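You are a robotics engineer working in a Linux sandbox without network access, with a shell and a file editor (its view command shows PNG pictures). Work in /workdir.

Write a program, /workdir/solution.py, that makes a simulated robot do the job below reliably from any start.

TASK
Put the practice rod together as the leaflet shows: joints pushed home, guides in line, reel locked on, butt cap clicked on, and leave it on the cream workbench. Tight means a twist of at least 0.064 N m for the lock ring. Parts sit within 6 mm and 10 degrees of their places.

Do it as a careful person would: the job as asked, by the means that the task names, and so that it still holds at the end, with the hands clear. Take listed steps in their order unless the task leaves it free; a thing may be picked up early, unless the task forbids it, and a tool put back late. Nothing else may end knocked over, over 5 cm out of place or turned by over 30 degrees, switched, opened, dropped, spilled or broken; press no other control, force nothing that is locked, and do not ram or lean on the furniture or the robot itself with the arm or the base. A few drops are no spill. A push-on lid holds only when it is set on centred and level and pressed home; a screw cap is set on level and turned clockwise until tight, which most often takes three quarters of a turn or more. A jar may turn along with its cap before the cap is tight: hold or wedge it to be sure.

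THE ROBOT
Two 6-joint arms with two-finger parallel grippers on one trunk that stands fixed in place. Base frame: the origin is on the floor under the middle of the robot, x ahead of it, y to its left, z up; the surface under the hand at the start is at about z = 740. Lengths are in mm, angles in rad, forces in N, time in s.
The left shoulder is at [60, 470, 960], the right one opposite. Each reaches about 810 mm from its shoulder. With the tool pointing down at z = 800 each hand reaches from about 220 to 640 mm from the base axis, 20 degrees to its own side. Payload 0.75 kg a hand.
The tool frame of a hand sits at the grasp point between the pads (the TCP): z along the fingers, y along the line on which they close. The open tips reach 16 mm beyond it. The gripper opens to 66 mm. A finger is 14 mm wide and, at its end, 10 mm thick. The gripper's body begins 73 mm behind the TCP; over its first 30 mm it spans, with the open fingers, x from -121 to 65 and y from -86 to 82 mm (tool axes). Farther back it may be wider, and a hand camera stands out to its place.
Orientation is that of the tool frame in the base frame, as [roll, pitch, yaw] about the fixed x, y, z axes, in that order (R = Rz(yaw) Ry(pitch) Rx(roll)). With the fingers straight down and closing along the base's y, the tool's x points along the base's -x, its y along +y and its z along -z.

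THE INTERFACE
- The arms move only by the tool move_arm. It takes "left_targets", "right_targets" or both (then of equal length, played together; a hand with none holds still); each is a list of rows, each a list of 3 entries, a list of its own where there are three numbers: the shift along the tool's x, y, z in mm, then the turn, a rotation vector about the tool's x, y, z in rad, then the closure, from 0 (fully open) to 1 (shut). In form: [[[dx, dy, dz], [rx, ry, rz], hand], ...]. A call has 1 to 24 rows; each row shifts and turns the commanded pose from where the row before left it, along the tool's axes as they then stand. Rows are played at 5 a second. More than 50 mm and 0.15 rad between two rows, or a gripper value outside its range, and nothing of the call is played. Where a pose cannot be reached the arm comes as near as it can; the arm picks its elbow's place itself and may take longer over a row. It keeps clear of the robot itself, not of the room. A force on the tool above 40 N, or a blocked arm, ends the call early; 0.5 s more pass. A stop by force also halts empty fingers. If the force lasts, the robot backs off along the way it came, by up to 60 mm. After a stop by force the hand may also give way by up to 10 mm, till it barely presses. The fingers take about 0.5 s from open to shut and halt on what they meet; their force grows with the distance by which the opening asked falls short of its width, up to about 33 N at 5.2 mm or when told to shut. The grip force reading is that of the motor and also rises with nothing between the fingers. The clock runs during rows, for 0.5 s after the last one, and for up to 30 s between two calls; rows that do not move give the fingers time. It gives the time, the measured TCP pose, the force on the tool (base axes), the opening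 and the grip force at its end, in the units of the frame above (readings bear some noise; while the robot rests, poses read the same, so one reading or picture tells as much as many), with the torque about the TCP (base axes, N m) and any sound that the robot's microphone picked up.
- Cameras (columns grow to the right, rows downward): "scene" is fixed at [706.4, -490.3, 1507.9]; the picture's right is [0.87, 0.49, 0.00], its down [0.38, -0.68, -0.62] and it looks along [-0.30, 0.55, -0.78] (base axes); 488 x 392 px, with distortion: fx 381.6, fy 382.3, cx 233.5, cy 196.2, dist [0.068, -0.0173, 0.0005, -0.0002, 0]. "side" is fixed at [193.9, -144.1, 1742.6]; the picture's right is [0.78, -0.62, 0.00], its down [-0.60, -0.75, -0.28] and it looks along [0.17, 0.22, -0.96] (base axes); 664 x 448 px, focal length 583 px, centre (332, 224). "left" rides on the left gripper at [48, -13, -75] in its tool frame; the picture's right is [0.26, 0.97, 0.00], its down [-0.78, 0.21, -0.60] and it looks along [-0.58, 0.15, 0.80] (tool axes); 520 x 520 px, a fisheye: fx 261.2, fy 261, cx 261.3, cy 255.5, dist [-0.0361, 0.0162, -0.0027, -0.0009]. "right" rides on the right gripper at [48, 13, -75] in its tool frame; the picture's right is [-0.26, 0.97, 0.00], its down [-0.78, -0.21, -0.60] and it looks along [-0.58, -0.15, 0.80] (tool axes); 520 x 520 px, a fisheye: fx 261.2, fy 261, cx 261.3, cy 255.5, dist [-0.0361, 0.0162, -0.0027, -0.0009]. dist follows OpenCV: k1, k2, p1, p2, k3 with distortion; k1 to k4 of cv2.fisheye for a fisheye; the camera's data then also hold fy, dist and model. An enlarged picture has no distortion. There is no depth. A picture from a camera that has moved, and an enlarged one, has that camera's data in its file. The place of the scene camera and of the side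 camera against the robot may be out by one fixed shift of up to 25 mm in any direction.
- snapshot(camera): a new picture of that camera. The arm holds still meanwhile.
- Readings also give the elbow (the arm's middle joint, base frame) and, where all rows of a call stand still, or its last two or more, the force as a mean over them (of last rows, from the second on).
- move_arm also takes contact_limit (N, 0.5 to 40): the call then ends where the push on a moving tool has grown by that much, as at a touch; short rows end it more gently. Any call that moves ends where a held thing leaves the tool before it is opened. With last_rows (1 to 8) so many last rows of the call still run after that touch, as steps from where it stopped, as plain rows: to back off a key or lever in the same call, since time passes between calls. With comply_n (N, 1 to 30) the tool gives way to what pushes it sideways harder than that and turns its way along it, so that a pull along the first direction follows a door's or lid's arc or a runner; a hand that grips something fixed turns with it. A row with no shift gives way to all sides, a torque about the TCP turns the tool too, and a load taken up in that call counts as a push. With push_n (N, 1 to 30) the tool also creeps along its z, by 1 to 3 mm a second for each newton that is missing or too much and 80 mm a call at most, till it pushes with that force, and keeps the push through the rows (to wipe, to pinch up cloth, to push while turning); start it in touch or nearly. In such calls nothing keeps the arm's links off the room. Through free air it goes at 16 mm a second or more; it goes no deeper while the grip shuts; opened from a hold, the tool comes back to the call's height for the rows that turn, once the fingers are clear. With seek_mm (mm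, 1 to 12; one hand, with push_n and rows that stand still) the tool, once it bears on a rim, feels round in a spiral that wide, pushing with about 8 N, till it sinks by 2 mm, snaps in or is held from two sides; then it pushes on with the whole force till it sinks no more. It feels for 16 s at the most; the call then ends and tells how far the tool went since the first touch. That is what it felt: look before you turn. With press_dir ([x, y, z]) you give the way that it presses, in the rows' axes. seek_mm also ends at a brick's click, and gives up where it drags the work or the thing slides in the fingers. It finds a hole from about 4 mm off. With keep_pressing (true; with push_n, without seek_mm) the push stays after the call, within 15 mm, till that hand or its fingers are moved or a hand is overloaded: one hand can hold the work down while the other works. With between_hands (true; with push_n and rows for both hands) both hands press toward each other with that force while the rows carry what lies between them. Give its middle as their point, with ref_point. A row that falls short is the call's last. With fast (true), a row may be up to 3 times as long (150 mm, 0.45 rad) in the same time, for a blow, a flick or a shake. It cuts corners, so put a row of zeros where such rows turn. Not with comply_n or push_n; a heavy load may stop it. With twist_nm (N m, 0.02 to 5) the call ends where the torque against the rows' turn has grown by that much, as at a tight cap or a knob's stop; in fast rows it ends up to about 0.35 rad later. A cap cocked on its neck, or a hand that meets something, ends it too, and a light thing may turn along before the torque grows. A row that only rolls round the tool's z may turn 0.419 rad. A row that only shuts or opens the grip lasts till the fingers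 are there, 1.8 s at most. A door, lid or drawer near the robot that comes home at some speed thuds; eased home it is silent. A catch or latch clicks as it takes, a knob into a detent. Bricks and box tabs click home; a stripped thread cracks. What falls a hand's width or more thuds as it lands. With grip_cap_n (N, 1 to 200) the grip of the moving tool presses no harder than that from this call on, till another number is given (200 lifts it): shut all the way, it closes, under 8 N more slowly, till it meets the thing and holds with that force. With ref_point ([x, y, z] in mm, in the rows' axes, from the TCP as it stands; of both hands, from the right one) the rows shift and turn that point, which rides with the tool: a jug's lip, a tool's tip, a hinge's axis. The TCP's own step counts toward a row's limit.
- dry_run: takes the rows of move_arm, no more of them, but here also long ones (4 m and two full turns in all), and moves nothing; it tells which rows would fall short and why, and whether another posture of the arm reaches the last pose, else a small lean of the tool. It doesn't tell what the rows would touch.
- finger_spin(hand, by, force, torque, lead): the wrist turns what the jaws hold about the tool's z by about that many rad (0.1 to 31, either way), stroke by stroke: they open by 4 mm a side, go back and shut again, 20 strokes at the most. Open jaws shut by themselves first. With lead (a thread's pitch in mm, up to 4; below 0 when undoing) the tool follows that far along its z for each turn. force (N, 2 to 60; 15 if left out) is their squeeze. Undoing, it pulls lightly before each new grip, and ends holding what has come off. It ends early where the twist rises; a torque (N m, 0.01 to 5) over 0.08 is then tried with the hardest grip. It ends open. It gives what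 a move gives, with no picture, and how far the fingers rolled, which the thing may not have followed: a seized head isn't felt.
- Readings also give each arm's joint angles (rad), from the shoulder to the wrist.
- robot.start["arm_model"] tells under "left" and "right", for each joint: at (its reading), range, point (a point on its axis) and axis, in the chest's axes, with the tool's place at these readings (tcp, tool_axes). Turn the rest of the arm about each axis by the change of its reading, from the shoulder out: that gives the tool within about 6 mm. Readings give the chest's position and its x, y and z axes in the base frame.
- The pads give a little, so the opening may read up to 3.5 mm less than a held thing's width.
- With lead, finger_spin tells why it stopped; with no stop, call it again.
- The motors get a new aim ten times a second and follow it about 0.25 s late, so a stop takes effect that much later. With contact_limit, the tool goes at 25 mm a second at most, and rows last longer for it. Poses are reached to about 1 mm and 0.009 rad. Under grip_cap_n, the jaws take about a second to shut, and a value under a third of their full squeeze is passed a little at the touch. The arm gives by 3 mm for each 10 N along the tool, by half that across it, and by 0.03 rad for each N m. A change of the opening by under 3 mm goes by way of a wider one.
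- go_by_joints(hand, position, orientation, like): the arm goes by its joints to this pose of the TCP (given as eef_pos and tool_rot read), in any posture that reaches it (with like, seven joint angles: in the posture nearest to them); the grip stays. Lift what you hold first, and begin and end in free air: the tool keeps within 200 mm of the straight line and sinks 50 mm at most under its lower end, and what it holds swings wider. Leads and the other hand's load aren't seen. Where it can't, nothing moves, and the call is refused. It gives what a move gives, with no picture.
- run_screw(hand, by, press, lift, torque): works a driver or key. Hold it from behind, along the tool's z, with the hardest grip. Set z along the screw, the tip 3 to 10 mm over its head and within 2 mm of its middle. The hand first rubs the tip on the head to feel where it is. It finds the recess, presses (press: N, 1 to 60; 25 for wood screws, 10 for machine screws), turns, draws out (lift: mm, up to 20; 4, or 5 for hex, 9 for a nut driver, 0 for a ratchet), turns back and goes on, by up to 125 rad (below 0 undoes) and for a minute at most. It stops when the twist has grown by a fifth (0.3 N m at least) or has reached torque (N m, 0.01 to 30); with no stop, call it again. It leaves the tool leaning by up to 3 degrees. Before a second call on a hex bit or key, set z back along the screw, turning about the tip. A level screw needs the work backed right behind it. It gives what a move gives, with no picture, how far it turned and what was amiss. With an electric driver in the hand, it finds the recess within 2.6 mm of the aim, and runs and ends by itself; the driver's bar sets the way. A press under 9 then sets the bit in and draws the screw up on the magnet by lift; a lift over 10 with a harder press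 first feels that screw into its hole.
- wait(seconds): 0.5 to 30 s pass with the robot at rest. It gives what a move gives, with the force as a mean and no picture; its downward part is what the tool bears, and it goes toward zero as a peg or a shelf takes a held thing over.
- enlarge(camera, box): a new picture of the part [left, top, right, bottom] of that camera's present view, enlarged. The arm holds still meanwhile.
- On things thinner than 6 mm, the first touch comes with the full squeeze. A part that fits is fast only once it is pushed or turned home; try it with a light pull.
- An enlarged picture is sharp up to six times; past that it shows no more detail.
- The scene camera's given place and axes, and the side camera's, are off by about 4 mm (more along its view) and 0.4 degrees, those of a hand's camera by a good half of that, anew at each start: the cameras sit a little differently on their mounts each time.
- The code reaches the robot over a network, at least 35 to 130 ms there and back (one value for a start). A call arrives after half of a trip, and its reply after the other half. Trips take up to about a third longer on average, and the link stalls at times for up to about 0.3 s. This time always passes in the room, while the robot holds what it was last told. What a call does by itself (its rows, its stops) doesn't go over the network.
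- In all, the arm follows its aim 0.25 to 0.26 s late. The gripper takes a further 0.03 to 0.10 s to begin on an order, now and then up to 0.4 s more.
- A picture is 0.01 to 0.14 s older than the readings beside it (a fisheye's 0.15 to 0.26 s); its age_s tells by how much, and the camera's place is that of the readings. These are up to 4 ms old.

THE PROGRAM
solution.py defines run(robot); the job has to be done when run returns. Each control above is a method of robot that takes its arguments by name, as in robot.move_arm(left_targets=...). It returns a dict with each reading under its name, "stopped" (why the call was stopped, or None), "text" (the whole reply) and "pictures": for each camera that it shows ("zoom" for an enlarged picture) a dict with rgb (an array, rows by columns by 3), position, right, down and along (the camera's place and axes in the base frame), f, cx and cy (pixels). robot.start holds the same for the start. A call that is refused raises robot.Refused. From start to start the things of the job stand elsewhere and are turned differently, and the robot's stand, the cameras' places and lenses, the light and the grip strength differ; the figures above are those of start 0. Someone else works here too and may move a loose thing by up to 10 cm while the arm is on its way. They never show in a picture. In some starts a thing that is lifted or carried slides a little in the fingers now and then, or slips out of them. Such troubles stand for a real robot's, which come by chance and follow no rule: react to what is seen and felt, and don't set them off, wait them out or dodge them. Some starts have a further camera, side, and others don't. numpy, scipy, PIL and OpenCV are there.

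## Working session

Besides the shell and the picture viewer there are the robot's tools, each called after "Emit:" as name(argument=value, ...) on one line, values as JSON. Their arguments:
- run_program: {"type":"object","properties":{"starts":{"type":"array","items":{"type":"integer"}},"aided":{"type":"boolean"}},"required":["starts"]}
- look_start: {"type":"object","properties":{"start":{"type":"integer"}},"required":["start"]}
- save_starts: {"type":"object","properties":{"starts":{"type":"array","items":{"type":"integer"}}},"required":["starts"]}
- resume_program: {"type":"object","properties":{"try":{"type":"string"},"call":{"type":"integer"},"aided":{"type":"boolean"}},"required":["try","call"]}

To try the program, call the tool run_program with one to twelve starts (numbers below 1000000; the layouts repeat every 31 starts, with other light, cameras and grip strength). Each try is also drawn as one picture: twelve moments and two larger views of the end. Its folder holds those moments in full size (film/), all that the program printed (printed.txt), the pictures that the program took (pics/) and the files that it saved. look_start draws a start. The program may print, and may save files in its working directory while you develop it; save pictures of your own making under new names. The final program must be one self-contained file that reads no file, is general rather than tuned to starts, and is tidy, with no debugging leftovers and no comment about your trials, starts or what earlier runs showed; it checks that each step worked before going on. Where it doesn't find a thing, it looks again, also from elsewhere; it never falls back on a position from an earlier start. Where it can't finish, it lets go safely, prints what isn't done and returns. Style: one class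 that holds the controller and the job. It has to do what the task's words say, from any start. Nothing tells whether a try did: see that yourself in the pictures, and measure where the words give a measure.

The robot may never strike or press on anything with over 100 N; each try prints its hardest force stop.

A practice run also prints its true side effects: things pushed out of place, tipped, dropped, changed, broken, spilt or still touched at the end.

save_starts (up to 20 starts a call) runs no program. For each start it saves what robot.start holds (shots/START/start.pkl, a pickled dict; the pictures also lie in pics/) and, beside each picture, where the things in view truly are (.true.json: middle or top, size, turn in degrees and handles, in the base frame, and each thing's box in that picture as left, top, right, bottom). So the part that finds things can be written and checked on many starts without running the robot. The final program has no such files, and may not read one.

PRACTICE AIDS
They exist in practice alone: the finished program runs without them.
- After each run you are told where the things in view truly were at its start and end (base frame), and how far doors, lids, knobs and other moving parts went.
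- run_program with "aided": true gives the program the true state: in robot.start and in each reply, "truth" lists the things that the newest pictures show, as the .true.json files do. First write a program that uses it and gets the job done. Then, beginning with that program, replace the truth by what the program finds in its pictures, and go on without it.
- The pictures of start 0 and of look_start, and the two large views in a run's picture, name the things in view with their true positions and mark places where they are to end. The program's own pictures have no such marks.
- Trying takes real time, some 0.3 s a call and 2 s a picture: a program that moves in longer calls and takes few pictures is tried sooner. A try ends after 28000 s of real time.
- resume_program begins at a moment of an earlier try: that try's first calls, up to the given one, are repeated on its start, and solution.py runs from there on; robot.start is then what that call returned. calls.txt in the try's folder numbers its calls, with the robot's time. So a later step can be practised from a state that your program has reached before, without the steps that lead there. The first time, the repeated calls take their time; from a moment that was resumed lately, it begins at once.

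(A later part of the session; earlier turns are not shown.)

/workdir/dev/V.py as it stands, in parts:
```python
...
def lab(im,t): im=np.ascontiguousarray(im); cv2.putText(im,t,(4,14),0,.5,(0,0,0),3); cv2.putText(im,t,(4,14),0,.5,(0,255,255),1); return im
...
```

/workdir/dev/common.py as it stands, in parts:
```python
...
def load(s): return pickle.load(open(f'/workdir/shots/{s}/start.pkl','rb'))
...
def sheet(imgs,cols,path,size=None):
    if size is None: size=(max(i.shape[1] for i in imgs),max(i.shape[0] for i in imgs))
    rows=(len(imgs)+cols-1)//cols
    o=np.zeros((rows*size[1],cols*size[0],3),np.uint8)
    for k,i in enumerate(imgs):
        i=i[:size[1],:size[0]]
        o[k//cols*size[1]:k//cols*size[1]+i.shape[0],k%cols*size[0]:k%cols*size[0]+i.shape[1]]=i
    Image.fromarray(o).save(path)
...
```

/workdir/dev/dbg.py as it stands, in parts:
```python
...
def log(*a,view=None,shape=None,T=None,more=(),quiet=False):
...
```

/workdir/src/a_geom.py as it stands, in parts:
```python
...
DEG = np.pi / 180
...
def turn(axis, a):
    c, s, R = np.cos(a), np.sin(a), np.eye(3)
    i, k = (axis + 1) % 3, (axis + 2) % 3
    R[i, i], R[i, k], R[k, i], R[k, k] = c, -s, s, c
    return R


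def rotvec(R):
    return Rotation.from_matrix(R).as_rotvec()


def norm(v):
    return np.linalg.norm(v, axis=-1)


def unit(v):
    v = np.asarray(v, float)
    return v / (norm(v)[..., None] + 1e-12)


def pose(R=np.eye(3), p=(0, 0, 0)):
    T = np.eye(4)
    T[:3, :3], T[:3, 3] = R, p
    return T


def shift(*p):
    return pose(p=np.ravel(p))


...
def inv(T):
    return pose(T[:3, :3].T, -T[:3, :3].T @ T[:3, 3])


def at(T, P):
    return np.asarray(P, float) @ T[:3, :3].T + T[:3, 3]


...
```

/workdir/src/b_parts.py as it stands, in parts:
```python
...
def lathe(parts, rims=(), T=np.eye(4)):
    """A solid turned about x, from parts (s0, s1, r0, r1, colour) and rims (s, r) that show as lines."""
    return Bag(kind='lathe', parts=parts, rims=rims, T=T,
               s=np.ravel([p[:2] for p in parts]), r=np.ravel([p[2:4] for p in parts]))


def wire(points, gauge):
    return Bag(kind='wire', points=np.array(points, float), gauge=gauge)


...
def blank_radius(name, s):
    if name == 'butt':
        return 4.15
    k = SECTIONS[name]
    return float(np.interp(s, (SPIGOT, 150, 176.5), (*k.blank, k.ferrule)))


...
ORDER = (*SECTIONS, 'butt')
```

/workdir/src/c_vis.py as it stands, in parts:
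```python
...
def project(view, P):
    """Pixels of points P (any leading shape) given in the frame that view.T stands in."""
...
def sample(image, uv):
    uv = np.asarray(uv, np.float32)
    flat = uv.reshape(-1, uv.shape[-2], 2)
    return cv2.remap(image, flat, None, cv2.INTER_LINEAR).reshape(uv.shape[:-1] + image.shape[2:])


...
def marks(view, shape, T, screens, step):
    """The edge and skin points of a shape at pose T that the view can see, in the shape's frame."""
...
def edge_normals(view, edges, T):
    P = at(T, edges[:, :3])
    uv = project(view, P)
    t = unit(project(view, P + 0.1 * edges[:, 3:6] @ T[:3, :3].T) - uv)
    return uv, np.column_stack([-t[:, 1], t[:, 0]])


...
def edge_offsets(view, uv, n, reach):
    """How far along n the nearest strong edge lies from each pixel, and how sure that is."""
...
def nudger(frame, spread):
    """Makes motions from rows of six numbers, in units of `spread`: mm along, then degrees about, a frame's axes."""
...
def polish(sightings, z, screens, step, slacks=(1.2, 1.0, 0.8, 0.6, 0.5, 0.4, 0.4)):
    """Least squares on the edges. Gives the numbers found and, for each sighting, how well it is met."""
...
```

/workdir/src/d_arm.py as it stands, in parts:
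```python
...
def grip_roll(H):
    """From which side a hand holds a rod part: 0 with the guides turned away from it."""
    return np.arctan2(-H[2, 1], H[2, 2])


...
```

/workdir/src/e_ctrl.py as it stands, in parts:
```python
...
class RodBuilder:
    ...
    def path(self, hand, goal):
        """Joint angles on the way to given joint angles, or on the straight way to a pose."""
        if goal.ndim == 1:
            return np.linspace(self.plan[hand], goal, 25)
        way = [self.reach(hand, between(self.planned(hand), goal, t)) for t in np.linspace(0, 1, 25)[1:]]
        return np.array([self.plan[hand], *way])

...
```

```bash
cd /workdir && cat dev/V.py dev/common.py | head -90; python3 - <<'E'
import pickle,cv2,numpy as np
a=pickle.load(open('/workdir/runs/020_start0/d108.pkl','rb'))['rgb']; b=cv2.imread('/workdir/runs/020_start3/d089.jpg')[...,::-1]
g=lambda x:(255*(x/255.)**0.6).astype(np.uint8)
im=np.hstack([cv2.resize(g(x),None,fx=1.45,fy=1.45,interpolation=cv2.INTER_CUBIC) for x in (a,b)])
cv2.imwrite('/workdir/v/s1.png',im[...,::-1])
E
```

```text
import sys,pickle,glob,json,time
from PIL import Image
for f in ('a_geom','b_parts','c_vis','d_arm'): exec(open(f'/workdir/src/{f}.py').read())
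np.set_printoptions(precision=2,suppress=True,linewidth=200)
from common import load,truth,sheet,pic,CAM
def draw(view,shape,T,screens=(),step=2.,sc=1,im=None,col=(255,0,255),gam=1):
    if im is None: im=cv2.resize((255*(view.rgb/255)**gam).astype(np.uint8),None,fx=sc,fy=sc,interpolation=cv2.INTER_CUBIC)
    e,k=marks(view,shape,T,screens,step)
    for u in project(view,at(T,e[:,:3])): cv2.circle(im,tuple(int(round(x*16)) for x in (u+.5)*sc-.5),14,col,-1,cv2.LINE_AA,4)
    return im
def crop(im,view,shape,T,sc=1,m=20):
    e,k=marks(view,shape,T,(),2.); u=project(view,at(T,e[:,:3]))*sc
    a=np.maximum(u.min(0)-m,0).astype(int); b=(u.max(0)+m).astype(int); return im[a[1]:b[1],a[0]:b[0]]
def lab(im,t): im=np.ascontiguousarray(im); cv2.putText(im,t,(4,14),0,.5,(0,0,0),3); cv2.putText(im,t,(4,14),0,.5,(0,255,255),1); return im
import lib0
MOUNT={'left':pose(CAM['left'][:3,:3],[48,-13,-75.3]),'right':pose(CAM['right'][:3,:3],[48,13,-75.3])}
def calib(pics,h,w=66.):
    r=fit([make_view(p,MOUNT[h]) for p in pics],finger_outline(w),np.eye(4),shift(MOUNT[h][:3,3]),(2.5,1.8,2.8,.2,.2,.2))
    return inv(r.T)@MOUNT[h],r
# rest frame -> section pose
SLOT={'yellow':(-68,1,'R'),'blue':(-34,1,'D'),'red':(0,1,'L'),'white':(34,-1,'L'),'green':(68,-1,'R')}
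def slot(n):
    v,d,g=SLOT[n]; x=X*d; left=np.cross(Z,-x); z={'L':left,'R':-left,'D':-Z}[g]
    return pose(axes_xz(x,z),[-100*d,v,0])
def moved(shape,T):
    out=[]
    for s in shape:
        if s.kind=='lathe': out.append(lathe(s.parts,s.rims,T@s.T))
        elif s.kind=='wire': out.append(wire(at(T,s.points),s.gauge))
    return out
def restT(t): return pose(rot(Z*np.radians(t['yaw'])),[*t['centre'][:2],764])
import pickle, json, numpy as np, cv2
from PIL import Image
def load(s): return pickle.load(open(f'/workdir/shots/{s}/start.pkl','rb'))
def truth(s):
    import glob
    d={}
    for f in glob.glob(f'/workdir/shots/{s}/pics/*.true.json'):
        for t in json.load(open(f))['things']: d[t['name']]=t
    return d
def sheet(imgs,cols,path,size=None):
    if size is None: size=(max(i.shape[1] for i in imgs),max(i.shape[0] for i in imgs))
    rows=(len(imgs)+cols-1)//cols
    o=np.zeros((rows*size[1],cols*size[0],3),np.uint8)
    for k,i in enumerate(imgs):
        i=i[:size[1],:size[0]]
        o[k//cols*size[1]:k//cols*size[1]+i.shape[0],k%cols*size[0]:k%cols*size[0]+i.shape[1]]=i
    Image.fromarray(o).save(path)
import glob
from lib0 import *
def pic(run,i):
    f=glob.glob(f'/workdir/runs/{run}*/pics/{i:03d}_*.png')[0]
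    p=json.load(open(f[:-4]+'.json')); p['rgb']=np.array(Image.open(f).convert('RGB')); return p
def ortho(ps,c,u,v,ur,vr,s):
    U,V=np.meshgrid(np.arange(ur[0],ur[1],1/s),np.arange(vr[1],vr[0],-1/s))
    P=c+U[...,None]*u+V[...,None]*v; out=np.zeros(U.shape+(3,),np.uint8); best=np.zeros(U.shape)
    for p in ps:
        q=proj(p,P.reshape(-1,3)).reshape(U.shape+(2,)).astype(np.float32); H,W=p['rgb'].shape[:2]
        m=np.minimum(np.minimum(q[...,0],W-q[...,0]),np.minimum(q[...,1],H-q[...,1]))
        im=cv2.remap(p['rgb'],q[...,0],q[...,1],cv2.INTER_CUBIC); k=m>best; out[k]=im[k]; best[k]=m[k]
    return out
def ticks(im,ur,vr,s,d=10):
    im=im.copy()
    for a in range(int(np.ceil(ur[0]/d))*d,int(ur[1]),d):
        x=int(round((a-ur[0])*s)); cv2.line(im,(x,0),(x,8),(255,0,255),1); cv2.putText(im,str(a),(x-10,20),0,.4,(255,0,255),1)
    for a in range(int(np.ceil(vr[0]/d))*d,int(vr[1]),d):
        y=int(round((vr[1]-a)*s)); cv2.line(im,(0,y),(8,y),(255,0,255),1); cv2.putText(im,str(a),(10,y+4),0,.4,(255,0,255),1)
    return im
CAM={'left':pose(rv([-0.5441,-0.4184,1.2642]),[47.6,-12.7,-74.0]),'right':pose(rv([-0.4489,-0.582,1.7593]),[47.8,12.3,-76.6])}
def rays(p,uv):
    uv=np.atleast_2d(uv).astype(float); x=(uv-[p['cx'],p['cy']])/[p['f'],p.get('fy',p['f'])]
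    if p.get('model')=='fisheye':
        d=np.linalg.norm(x,axis=1); t=d.copy(); k=p['dist']
        for i in range(8): t=d/(1+k[0]*t**2+k[1]*t**4+k[2]*t**6+k[3]*t**8)
        return np.column_stack([x/d[:,None]*np.sin(t)[:,None],np.cos(t)])
    return np.column_stack([x,np.ones(len(x))])
```

View /workdir/v/s1.png

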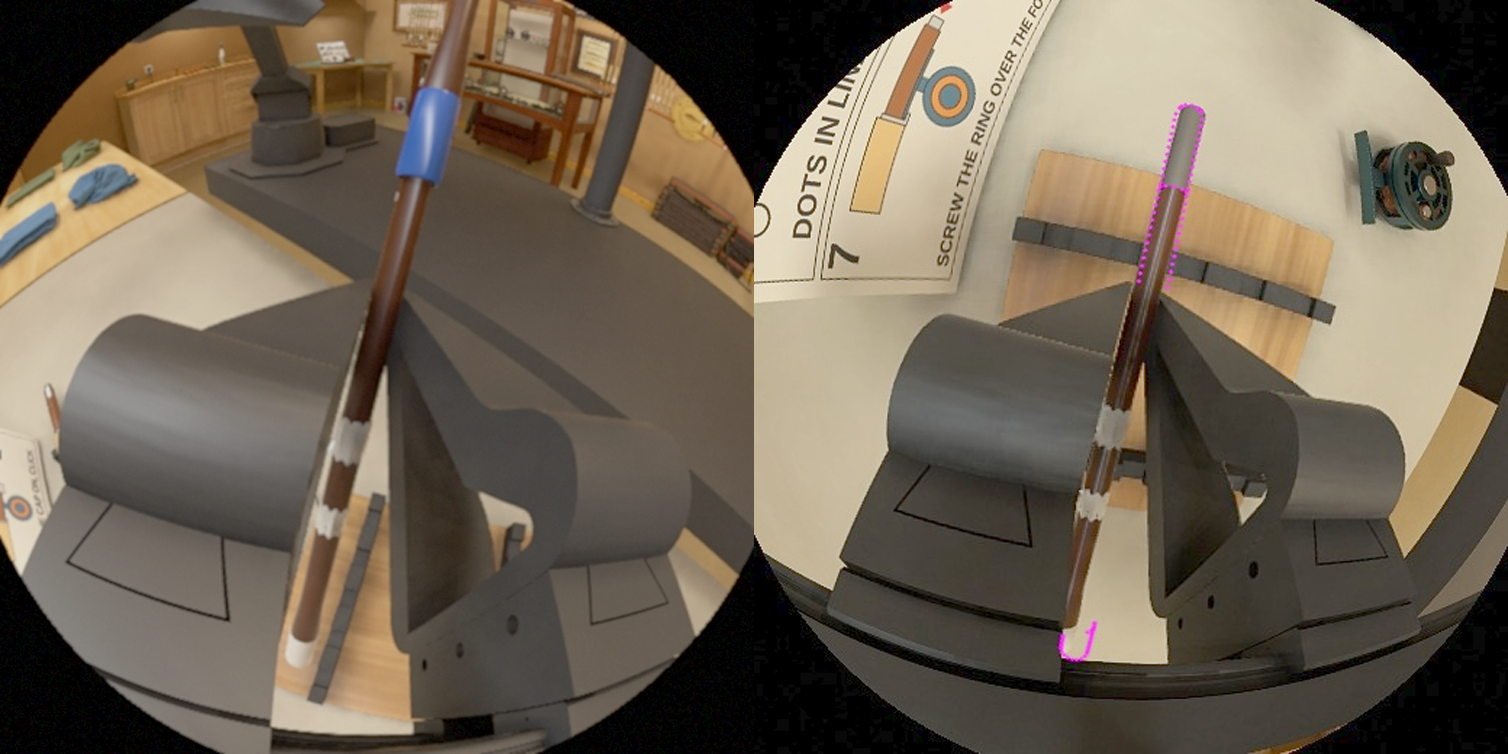

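```bash
cd /workdir
cat > dev/t12.py <<'E'
from V import *
import re
def views(run):
    """holder views of relate: (idx, holder name, worker name, view, Th, Tw)"""
    out=[]; k=0
    for l in open(f'/workdir/runs/{run}/log.txt'):
        if 'CKPT joined' in l: k+=1
        m=re.search(r'\[(\d+)\] relate',l)
        if m:
            d=pickle.load(open(f'/workdir/runs/{run}/d{int(m[1]):03d}.pkl','rb'))
            v=Bag(rgb=d['rgb'].astype(np.float32),T=d['T'],model=d['model'],dist=d['dist'],f=d['f'],c=d['c'],maps={})
            out.append((int(m[1]),ORDER[k],ORDER[k+1],v,d['fitT'],d['more'][0],d))
    return out
if __name__=='__main__':
  ims=[]
  for run in ('020_start0','020_start1','020_start5'):
    V=views(run)
    for n in ORDER[:4]:
        i,a,b,v,Th,Tw,d=[x for x in V if x[1]==n][1]
        for name,T,s in ((a,Th,173),(b,Tw,29)):
            r=blank_radius(name,s); e=at(inv(T),v.T[:3,3]); w=unit(e*[0,1,1]); u=np.cross(w,X)
            U,S=np.meshgrid(np.arange(-6,6,1/16),np.arange(-7,7,1/16))
            P=(s+S)[...,None]*X+U[...,None]*u+w*r*0.7
            im=cv2.remap(v.rgb,project(v,at(T,P)).astype(np.float32),None,cv2.INTER_CUBIC).clip(0,255)
            ims.append(lab((255*(im/255)**.7).astype(np.uint8),f'{i} {name} {np.degrees(np.arctan2(-e[1],e[2])):.0f}'))
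  sheet(ims,8,'/workdir/v/s1.png')
E
cd dev && python3 t12.py
```

```text
(no output)
```

View /workdir/v/s1.png

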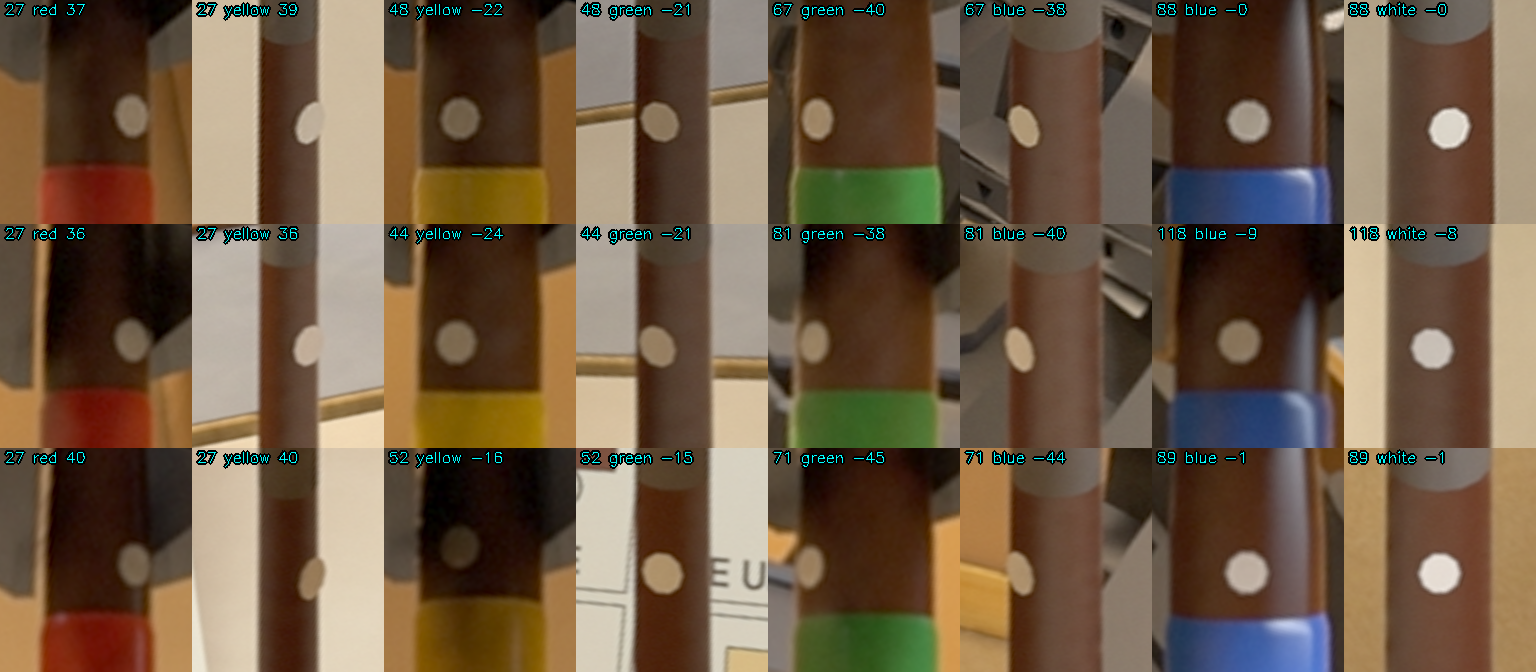

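```bash
cd /workdir/dev && cat > t13.py <<'E'
from t12 import *
def local(view,name,T,s):
    cuts=(25,33,43) if s<100 else (166,176.5,190)
    piece=[lathe([(a,b,blank_radius(name,a),blank_radius(name,b),None) for a,b in zip(cuts,cuts[1:])])]
    motions=nudger(T@shift(s,0,0),(0.01,0.5,0.5,0.01,0.5,0.5))
    return polish([(view,piece,lambda z:motions(z)@T)],np.zeros(6),(),0.5,(0.6,0.4,0.3,0.25))[1][0]
def dot(view,T,s,r,R,h):
    a=np.linspace(0,2*np.pi,25)
    rim=np.column_stack([R*np.cos(a),R*np.sin(a),np.full(len(a),r+h)])
    rolls=np.arange(-30,31,2)*DEG
    trials=np.array([T@shift(s+d,0,0)@pose(turn(0,a)) for a in rolls for d in np.arange(-2,2.1,0.4)])
    P=np.vstack([rim[:-1:2]*[0.7,0.7,1],[(x,y,r) for x in(-1.6*R,1.6*R) for y in(-.5,0,.5)]])
    uv=project(view,P@trials[:,:3,:3].transpose(0,2,1)+trials[:,None,:3,3])
    light=np.log(sample(view.rgb,uv)[...,1]+8)
    c=np.sort(light[:,:12])[:,:3].mean(1)-np.maximum(light[:,12:15].mean(1),light[:,15:].mean(1))
    M=trials[c.argmax()]; motions=nudger(M,(0.5,0.01,0.01,8,0.01,0.01))
    f=polish([(view,[wire(rim,0)],lambda z:motions(z)@M)],np.zeros(6),(),1,(0.5,0.4,0.3,0.25))[1][0]
    e,_=marks(view,[wire(rim,0)],f.T,(),1); uv,n=edge_normals(view,e,f.T); d,sure=edge_offsets(view,uv,n,2.5)
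    out=np.sign(((uv-uv.mean(0))*n).sum(1)); sc=view.f[0]/norm(f.T[:3,3]-view.T[:3,3])
    return rotvec((inv(T)@f.T)[:3,:3])[0]/DEG,(inv(T)@f.T)[0,3],f.edges,np.median(d*out)/sc,np.sqrt((sure*np.minimum(d*d,4)).sum()/sure.sum())/sc
if __name__=='__main__':
  V=sum([views(r) for r in ('020_start0','020_start1','020_start3','020_start5')],[])
  for n in ORDER[:4]:
    for k in (0,1):
      W=[x for x in V if x[1]==n][::2]; s=(173,29.5)[k]
      L=[(x[3],local(x[3],x[1+k],x[4+k],s).T,blank_radius(x[1+k],s)) for x in W]
      print(W[0][1+k],s,len(W),end=': ')
      for h in (0.1,0.2,0.3,0.4,0.5):
        o=np.array([dot(v,T,s,r,1.28,h) for v,T,r in L]); print(h,np.round(np.median(o[:,1:],0),3).tolist(),end=' ')
      print()
E
time python3 t13.py
```

```text
red 173 12: 0.1 [173.187, 1.0, -0.028, 0.053] 0.2 [173.215, 1.0, -0.038, 0.061] 0.3 [173.24, 1.0, -0.047, 0.073] 0.4 [173.262, 1.0, -0.054, 0.085] 0.5 [173.286, 1.0, -0.057, 0.094] 
yellow 29.5 12: 0.1 [29.384, 0.93, -0.074, 0.162] 0.2 [29.254, 0.954, -0.105, 0.175] 0.3 [29.205, 0.935, -0.103, 0.192] 0.4 [29.132, 0.854, -0.099, 0.22] 0.5 [29.09, 0.742, -0.107, 0.258] 
yellow 173 16: 0.1 [173.392, 1.0, -0.031, 0.038] 0.2 [173.398, 1.0, -0.037, 0.042] 0.3 [173.402, 1.0, -0.042, 0.046] 0.4 [173.407, 1.0, -0.046, 0.05] 0.5 [173.412, 1.0, -0.052, 0.054] 
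green 29.5 16: 0.1 [29.535, 1.0, -0.079, 0.139] 0.2 [29.491, 1.0, -0.079, 0.141] 0.3 [29.46, 1.0, -0.079, 0.145] 0.4 [29.431, 1.0, -0.078, 0.153] 0.5 [29.405, 1.0, -0.077, 0.158] 
green 173 15: 0.1 [173.421, 1.0, -0.048, 0.068] 0.2 [173.43, 1.0, -0.06, 0.08] 0.3 [173.442, 1.0, -0.066, 0.09] 0.4 [173.448, 1.0, -0.064, 0.101] 0.5 [173.454, 1.0, -0.066, 0.108] 
blue 29.5 15: 0.1 [29.826, 1.0, -0.054, 0.106] 0.2 [29.753, 1.0, -0.07, 0.11] 0.3 [29.661, 1.0, -0.083, 0.13] 0.4 [29.571, 1.0, -0.085, 0.139] 0.5 [29.493, 1.0, -0.092, 0.156] 
blue 173 19: 0.1 [173.557, 1.0, -0.047, 0.047] 0.2 [173.55, 1.0, -0.048, 0.048] 0.3 [173.545, 1.0, -0.049, 0.05] 0.4 [173.537, 1.0, -0.052, 0.052] 0.5 [173.539, 1.0, -0.053, 0.053] 
white 29.5 19: 0.1 [29.87, 1.0, -0.085, 0.096] 0.2 [29.804, 1.0, -0.09, 0.099] 0.3 [29.726, 1.0, -0.094, 0.1] 0.4 [29.616, 1.0, -0.095, 0.104] 0.5 [29.537, 1.0, -0.099, 0.105] 
real	0m8.898s
user	0m8.238s
sys	0m0.808s
```

```bash
cd /workdir/dev && cat > t14.py <<'E'
from t13 import *
for run in ('020_start0','020_start1','020_start3','020_start5'):
  V=views(run)
  for n in ORDER[:4]:
    W=[x for x in V if x[1]==n]; o=[]
    for i,a,b,v,Th,Tw,d in W:
        F=[]
        for name,T,s in ((a,Th,173.3),(b,Tw,29.8)):
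            L=local(v,name,T,s); r=dot(v,L.T,s,blank_radius(name,s),1.22,0.08); F.append(L.T@pose(turn(0,r[0]*DEG)))
        o.append([grip_roll(inv(d['tools']['right'])@F[0])/DEG,grip_roll(inv(d['tools']['left'])@F[1])/DEG,rotvec((inv(F[0])@F[1])[:3,:3])[0]/DEG])
    if o:
      o=np.array(o); print(run[4:],n,'hold sd %.1f'%o[:,0].std(),'work',np.round(o[:,1],0).astype(int).tolist(),'last rel',np.round(o[-3:,2],1))
E
time python3 t14.py
```

```text
start0 red hold sd 0.6 work [-88, -88, -87, -88, -87, -87] last rel [-3.8 -3.3 -1.9]
start0 yellow hold sd 1.4 work [-89, -89, -90, -90, -91] last rel [-3.9 -4.4 -4.7]
start0 green hold sd 0.9 work [-2, 0, 2, 0, 0, 0] last rel [-6.5 -5.7 -5.9]
start0 blue hold sd 1.9 work [90, 91, 90, 89, 91, 90, 89, 89, 90, 90, 90] last rel [0.4 0.7 3.5]
start1 red hold sd 1.2 work [-91, -89, -88, -88] last rel [-0.6 -0.   2.2]
start1 yellow hold sd 0.3 work [-88, -87, -90, -90, -90, -87, -89, -89, -87, -90, -89, -88, -89, -92] last rel [ 3.9  5.  -2.7]
start1 green hold sd 1.3 work [0, -3, 2, 2, 0, -1, -1, 1, 1, 2, 1, 1, 2, 2] last rel [ -8.6 -10.1  -2.5]
start1 blue hold sd 0.4 work [90, 89, 89, 90, 91, 89, 91, 90, 90, 88, 90, 89, 91] last rel [-6.9 -7.6 -9.2]
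start3 red hold sd 0.4 work [-90, -89, -90, -89, -88, -88] last rel [-0.6 -1.1 -0.3]
start3 yellow hold sd 1.3 work [-91, -88, -92, -89, -91, -86, -88, -89] last rel [-9.6 -7.3 -4.9]
start3 green hold sd 0.5 work [-1, -2, -2, -1, -2, -1] last rel [ 1.   1.9 -1.7]
start5 red hold sd 1.3 work [-90, -89, -89, -89, -89, -89, -90, -89] last rel [ 0.4  1.4 -0.9]
start5 yellow hold sd 0.7 work [-89, -89, -90, -88, -89] last rel [-4.  -2.2 -2.1]
start5 green hold sd 0.6 work [1, -1, 0, 0] last rel [-0.8 -1.6 -2.9]
start5 blue hold sd 0.9 work [89, 89, 90, 90, 90, 89, 89, 90, 89, 88, 90, 90, 89] last rel [2.3 3.3 1.3]
real	0m7.645s
user	0m7.493s
sys	0m0.324s
```

```bash
cd /workdir && cat runs/020_start*/log.txt | grep " see " | awk '{print $4,$5,$6,$7,$8}' | sort -k3 -n | head -24 | tr '\n' ';'; echo; cat runs/020_start*/log.txt | grep " see " | awk '{print $4,$5,$6,$7,$8}' | sort -k4 -n | head -20 | tr '\n' ';'; echo; cat runs/020_start*/log.txt | grep " relate " | awk '{print $4,$5,$6,$7}' | tr -d '[]' | awk '{m=1;for(i=1;i<=4;i++) if($i<m)m=$i; print m}' | sort -n | head -20 | tr '\n' ' '; cat dev/fake.py
```

```text
left white 0.50 0.40 60;left white 0.51 0.40 60;left white 0.54 0.86 92;left white 0.54 0.87 92;left blue 0.63 0.32 60;left blue 0.65 0.09 60;left blue 0.67 0.32 60;left green 0.68 0.28 55;left green 0.69 0.00 58;left blue 0.70 0.12 62;left green 0.70 0.05 62;left blue 0.71 0.14 62;left green 0.71 0.00 58;left white 0.71 0.72 80;right blue 0.72 0.50 210;right blue 0.73 0.43 218;left white 0.74 0.85 60;right green 0.74 0.50 192;left red 0.75 0.57 88;left green 0.76 0.63 72;right blue 0.76 0.50 213;right blue 0.77 0.50 221;left blue 0.78 0.68 237;left white 0.78 0.78 80;
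left green 0.69 0.00 58;left green 0.71 0.00 58;right yellow 1.00 0.02 40;left green 0.70 0.05 62;right yellow 1.00 0.05 40;right red 0.88 0.07 43;left yellow 0.79 0.08 97;left blue 0.65 0.09 60;left blue 0.70 0.12 62;left blue 0.71 0.14 62;right red 0.83 0.16 41;left yellow 0.78 0.22 93;right yellow 0.92 0.24 233;right red 0.91 0.25 224;right red 0.85 0.26 221;left yellow 0.82 0.27 97;left green 0.68 0.28 55;right red 0.82 0.28 234;left red 0.92 0.29 105;right red 0.83 0.29 233;
0.59 0.64 0.64 0.66 0.67 0.67 0.68 0.69 0.7 0.71 0.71 0.72 0.72 0.72 0.73 0.73 0.73 0.73 0.74 0.75 """kinematic dry run of solution.py: python3 fake.py START.. (vision stubbed)"""
import sys,os,time,pickle,json,glob
os.environ['OMP_NUM_THREADS']='1'
src=open('/workdir/solution.py').read(); exec(src)
from common import load,truth
os.makedirs('/tmp/fk',exist_ok=True); os.chdir('/tmp/fk')
class Fake:
    Refused=KeyError
    def __init__(s,n):
        s.start=dict(load(n)); s.start['truth']=[dict(v,name=k) for k,v in truth(n).items()]; s.q={}; s.w={h:66. for h in HANDS}; s.t=0; s.calls=0
        for h in HANDS: s.q[h]=np.array(s.start[h+'_joint angles'])[[0,1,3,4,5,6]]*s.sg(h)
    def sg(s,h): return np.array([-SIDE[h],1,1,-SIDE[h],1,-SIDE[h]])
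    def out(s):
        r=dict(stopped=None,text='',clock=s.t); s.calls+=1
        for h in HANDS: r.update({h+'_joint angles':np.insert(s.q[h]*s.sg(h),2,0),h+'_width':s.w[h],h+'_grasp_force':32,h+'_force':[0,0,0],h+'_moment':[0,0,0]})
        return r
    def move_arm(s,**k):
        for h in HANDS:
            rows=k.get(h+'_targets',[])
            T=forward(h,s.q[h])
            for d,r,c in rows:
                assert norm(np.array(d))<=50 and norm(np.array(r))<=.15,(d,r)
                T=T@pose(rot(r),d); s.w[h]=max(4,66*(1-c))
            if rows:
                q=posture(h,T,-.04,np.sign(s.q[h][4])); assert q is not None,(h,T); s.q[h]=q; n=len(rows)
        s.t+=n*.2+.6; return s.out()
    def go_by_joints(s,hand,like,**k): s.q[hand]=np.delete(like,2)*s.sg(hand); s.t+=2; return s.out()
    def wait(s,**k): return s.out()
    def finger_spin(s,hand,**k): s.w[hand]=36; return s.out()
    def snapshot(s,camera): s.calls+=1; return dict(text='',pictures=s.start['pictures'],truth=s.start['truth'])
def stub():
    R=RodBuilder
    R.find_mount=lambda s,h:True
    def fo(s,shape,T,views=6):
        for h in HANDS:
            for q in s.sight_poses(h,T[:3,3],views): s.travel(h,q)
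            s.travel(h,PARK[h])
        return T
    R.find_offsets=fo
    R.see=lambda s,hand,name,T,*a,**k:T
    R.relate=lambda s,holder,points,skew,doubt,*a,**k:(None,skew)
    globals()['find_dot']=lambda *a:0.
    _i=R.__init__
    def init(s,r): _i(s,r); s.lag={h:np.zeros((2,6)) for h in HANDS}
    R.__init__=init
stub()
if os.path.exists('/workdir/dev/fakestub.py'): exec(open('/workdir/dev/fakestub.py').read())
for n in map(int,sys.argv[1:]):
    if os.path.exists('log.txt'): os.remove('log.txt')
    f=Fake(n); t=time.time()
    try: run(f); r='ok'
    except Setback as e: r=repr(e)
    L=open('log.txt').read().split('\n')
    print(n,r,'sim %.0f calls %d cpu %.0f'%(f.t,f.calls,time.time()-t),'stages',[l.split()[2] for l in L if ' stage ' in l],'yield',sum('making way' in l for l in L),flush=True)
```

```bash
cd /workdir && python3 - <<'E'
import pickle,cv2,numpy as np,sys
sys.path.insert(0,'dev')
from common import sheet
ims=[]
for s in (3,6,10,14):
    am,tr,L=pickle.load(open(f'runs/010_start{s}/log.pkl','rb'))
    for tag,h,q,w,ps in L:
        if tag=='reel':
            print(s,tag,h,len(ps),[p['rgb'].shape for p in ps]); ims.append((255*(ps[-1]['rgb']/255)**.6).astype(np.uint8))
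sheet(ims[:6],3,'v/s1.png')
E
```

```text
Traceback (most recent call last):
  File "<stdin>", line 10, in <module>
  File "/workdir/dev/common.py", line 11, in sheet
    if size is None: size=(max(i.shape[1] for i in imgs),max(i.shape[0] for i in imgs))
                           ~~~^^^^^^^^^^^^^^^^^^^^^^^^^^
ValueError: max() iterable argument is empty
```

View /workdir/v/s1.png

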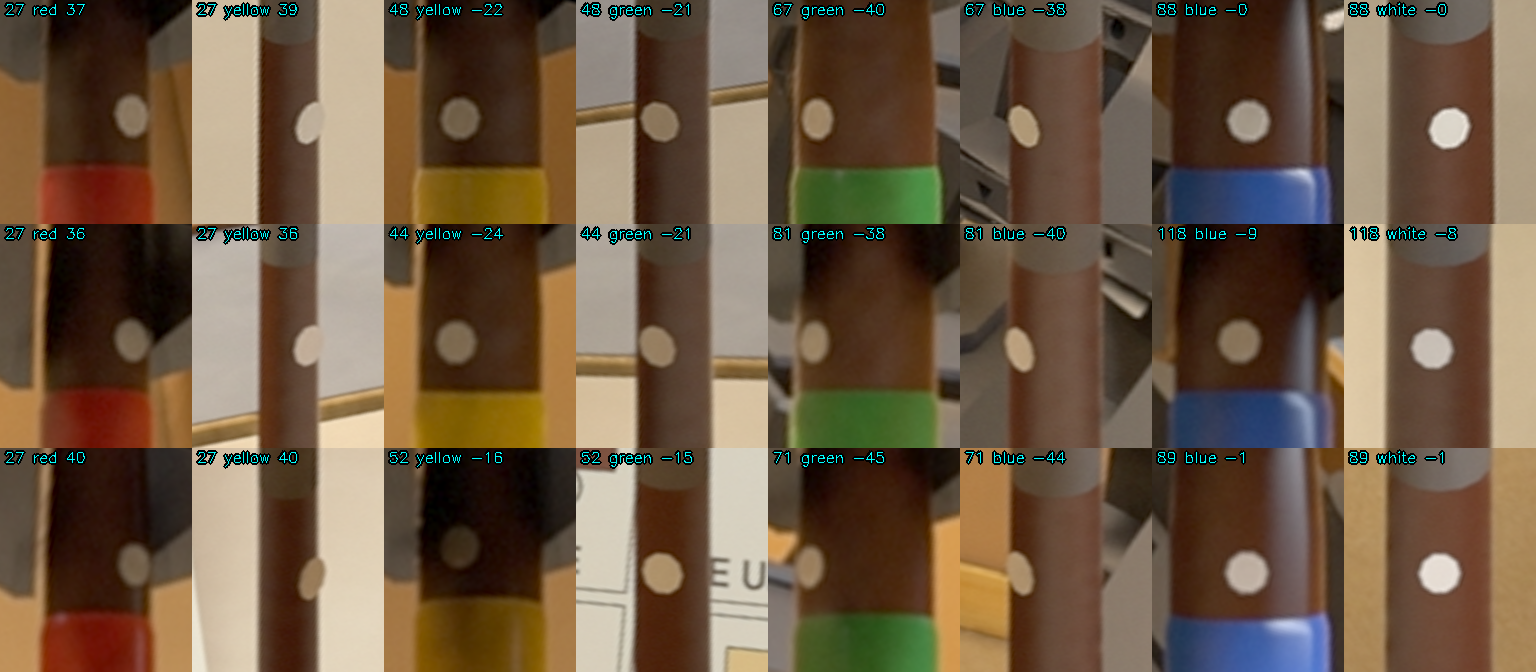

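```bash
cd /workdir && python3 - <<'E'
import pickle,cv2,numpy as np,sys
sys.path.insert(0,'dev')
from common import sheet
ims=[]
for s in (3,6,10,14,17,20):
    am,tr,L=pickle.load(open(f'runs/010_start{s}/log.pkl','rb'))
    print(s,[(tag,h[0],len(ps)) for tag,h,q,w,ps in L])
    for tag,h,q,w,ps in L:
        if 'reel' in tag and len(ps)>1:
            ims.append((255*(ps[-1]['rgb']/255)**.55).astype(np.uint8))
sheet(ims[:6],3,'v/s1.png')
E
```

```text
3 [('home', 'l', 3), ('home', 'r', 3), ('rest', 'l', 2), ('rest', 'l', 2), ('small fly reel', 'l', 2), ('lock ring', 'r', 2), ('butt cap', 'r', 2), ('cork-gripped butt section', 'r', 3)]
6 [('home', 'l', 3), ('home', 'r', 3), ('rest', 'l', 2), ('rest', 'l', 2), ('small fly reel', 'l', 2), ('lock ring', 'r', 2), ('butt cap', 'r', 2), ('cork-gripped butt section', 'r', 3)]
10 [('home', 'l', 3), ('home', 'r', 3), ('rest', 'l', 2), ('rest', 'l', 2), ('small fly reel', 'l', 2), ('lock ring', 'l', 2), ('butt cap', 'r', 2), ('cork-gripped butt section', 'r', 3)]
14 [('home', 'l', 3), ('home', 'r', 3), ('rest', 'l', 2), ('rest', 'l', 2), ('small fly reel', 'l', 2), ('lock ring', 'l', 2), ('butt cap', 'r', 2), ('cork-gripped butt section', 'r', 3)]
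17 [('home', 'l', 3), ('home', 'r', 3), ('rest', 'l', 2), ('rest', 'l', 2), ('small fly reel', 'l', 2), ('lock ring', 'l', 2), ('butt cap', 'r', 2), ('cork-gripped butt section', 'r', 3)]
20 [('home', 'l', 3), ('home', 'r', 3), ('rest', 'l', 2), ('rest', 'l', 2), ('small fly reel', 'l', 2), ('lock ring', 'r', 2), ('butt cap', 'r', 2), ('cork-gripped butt section', 'r', 3)]
```

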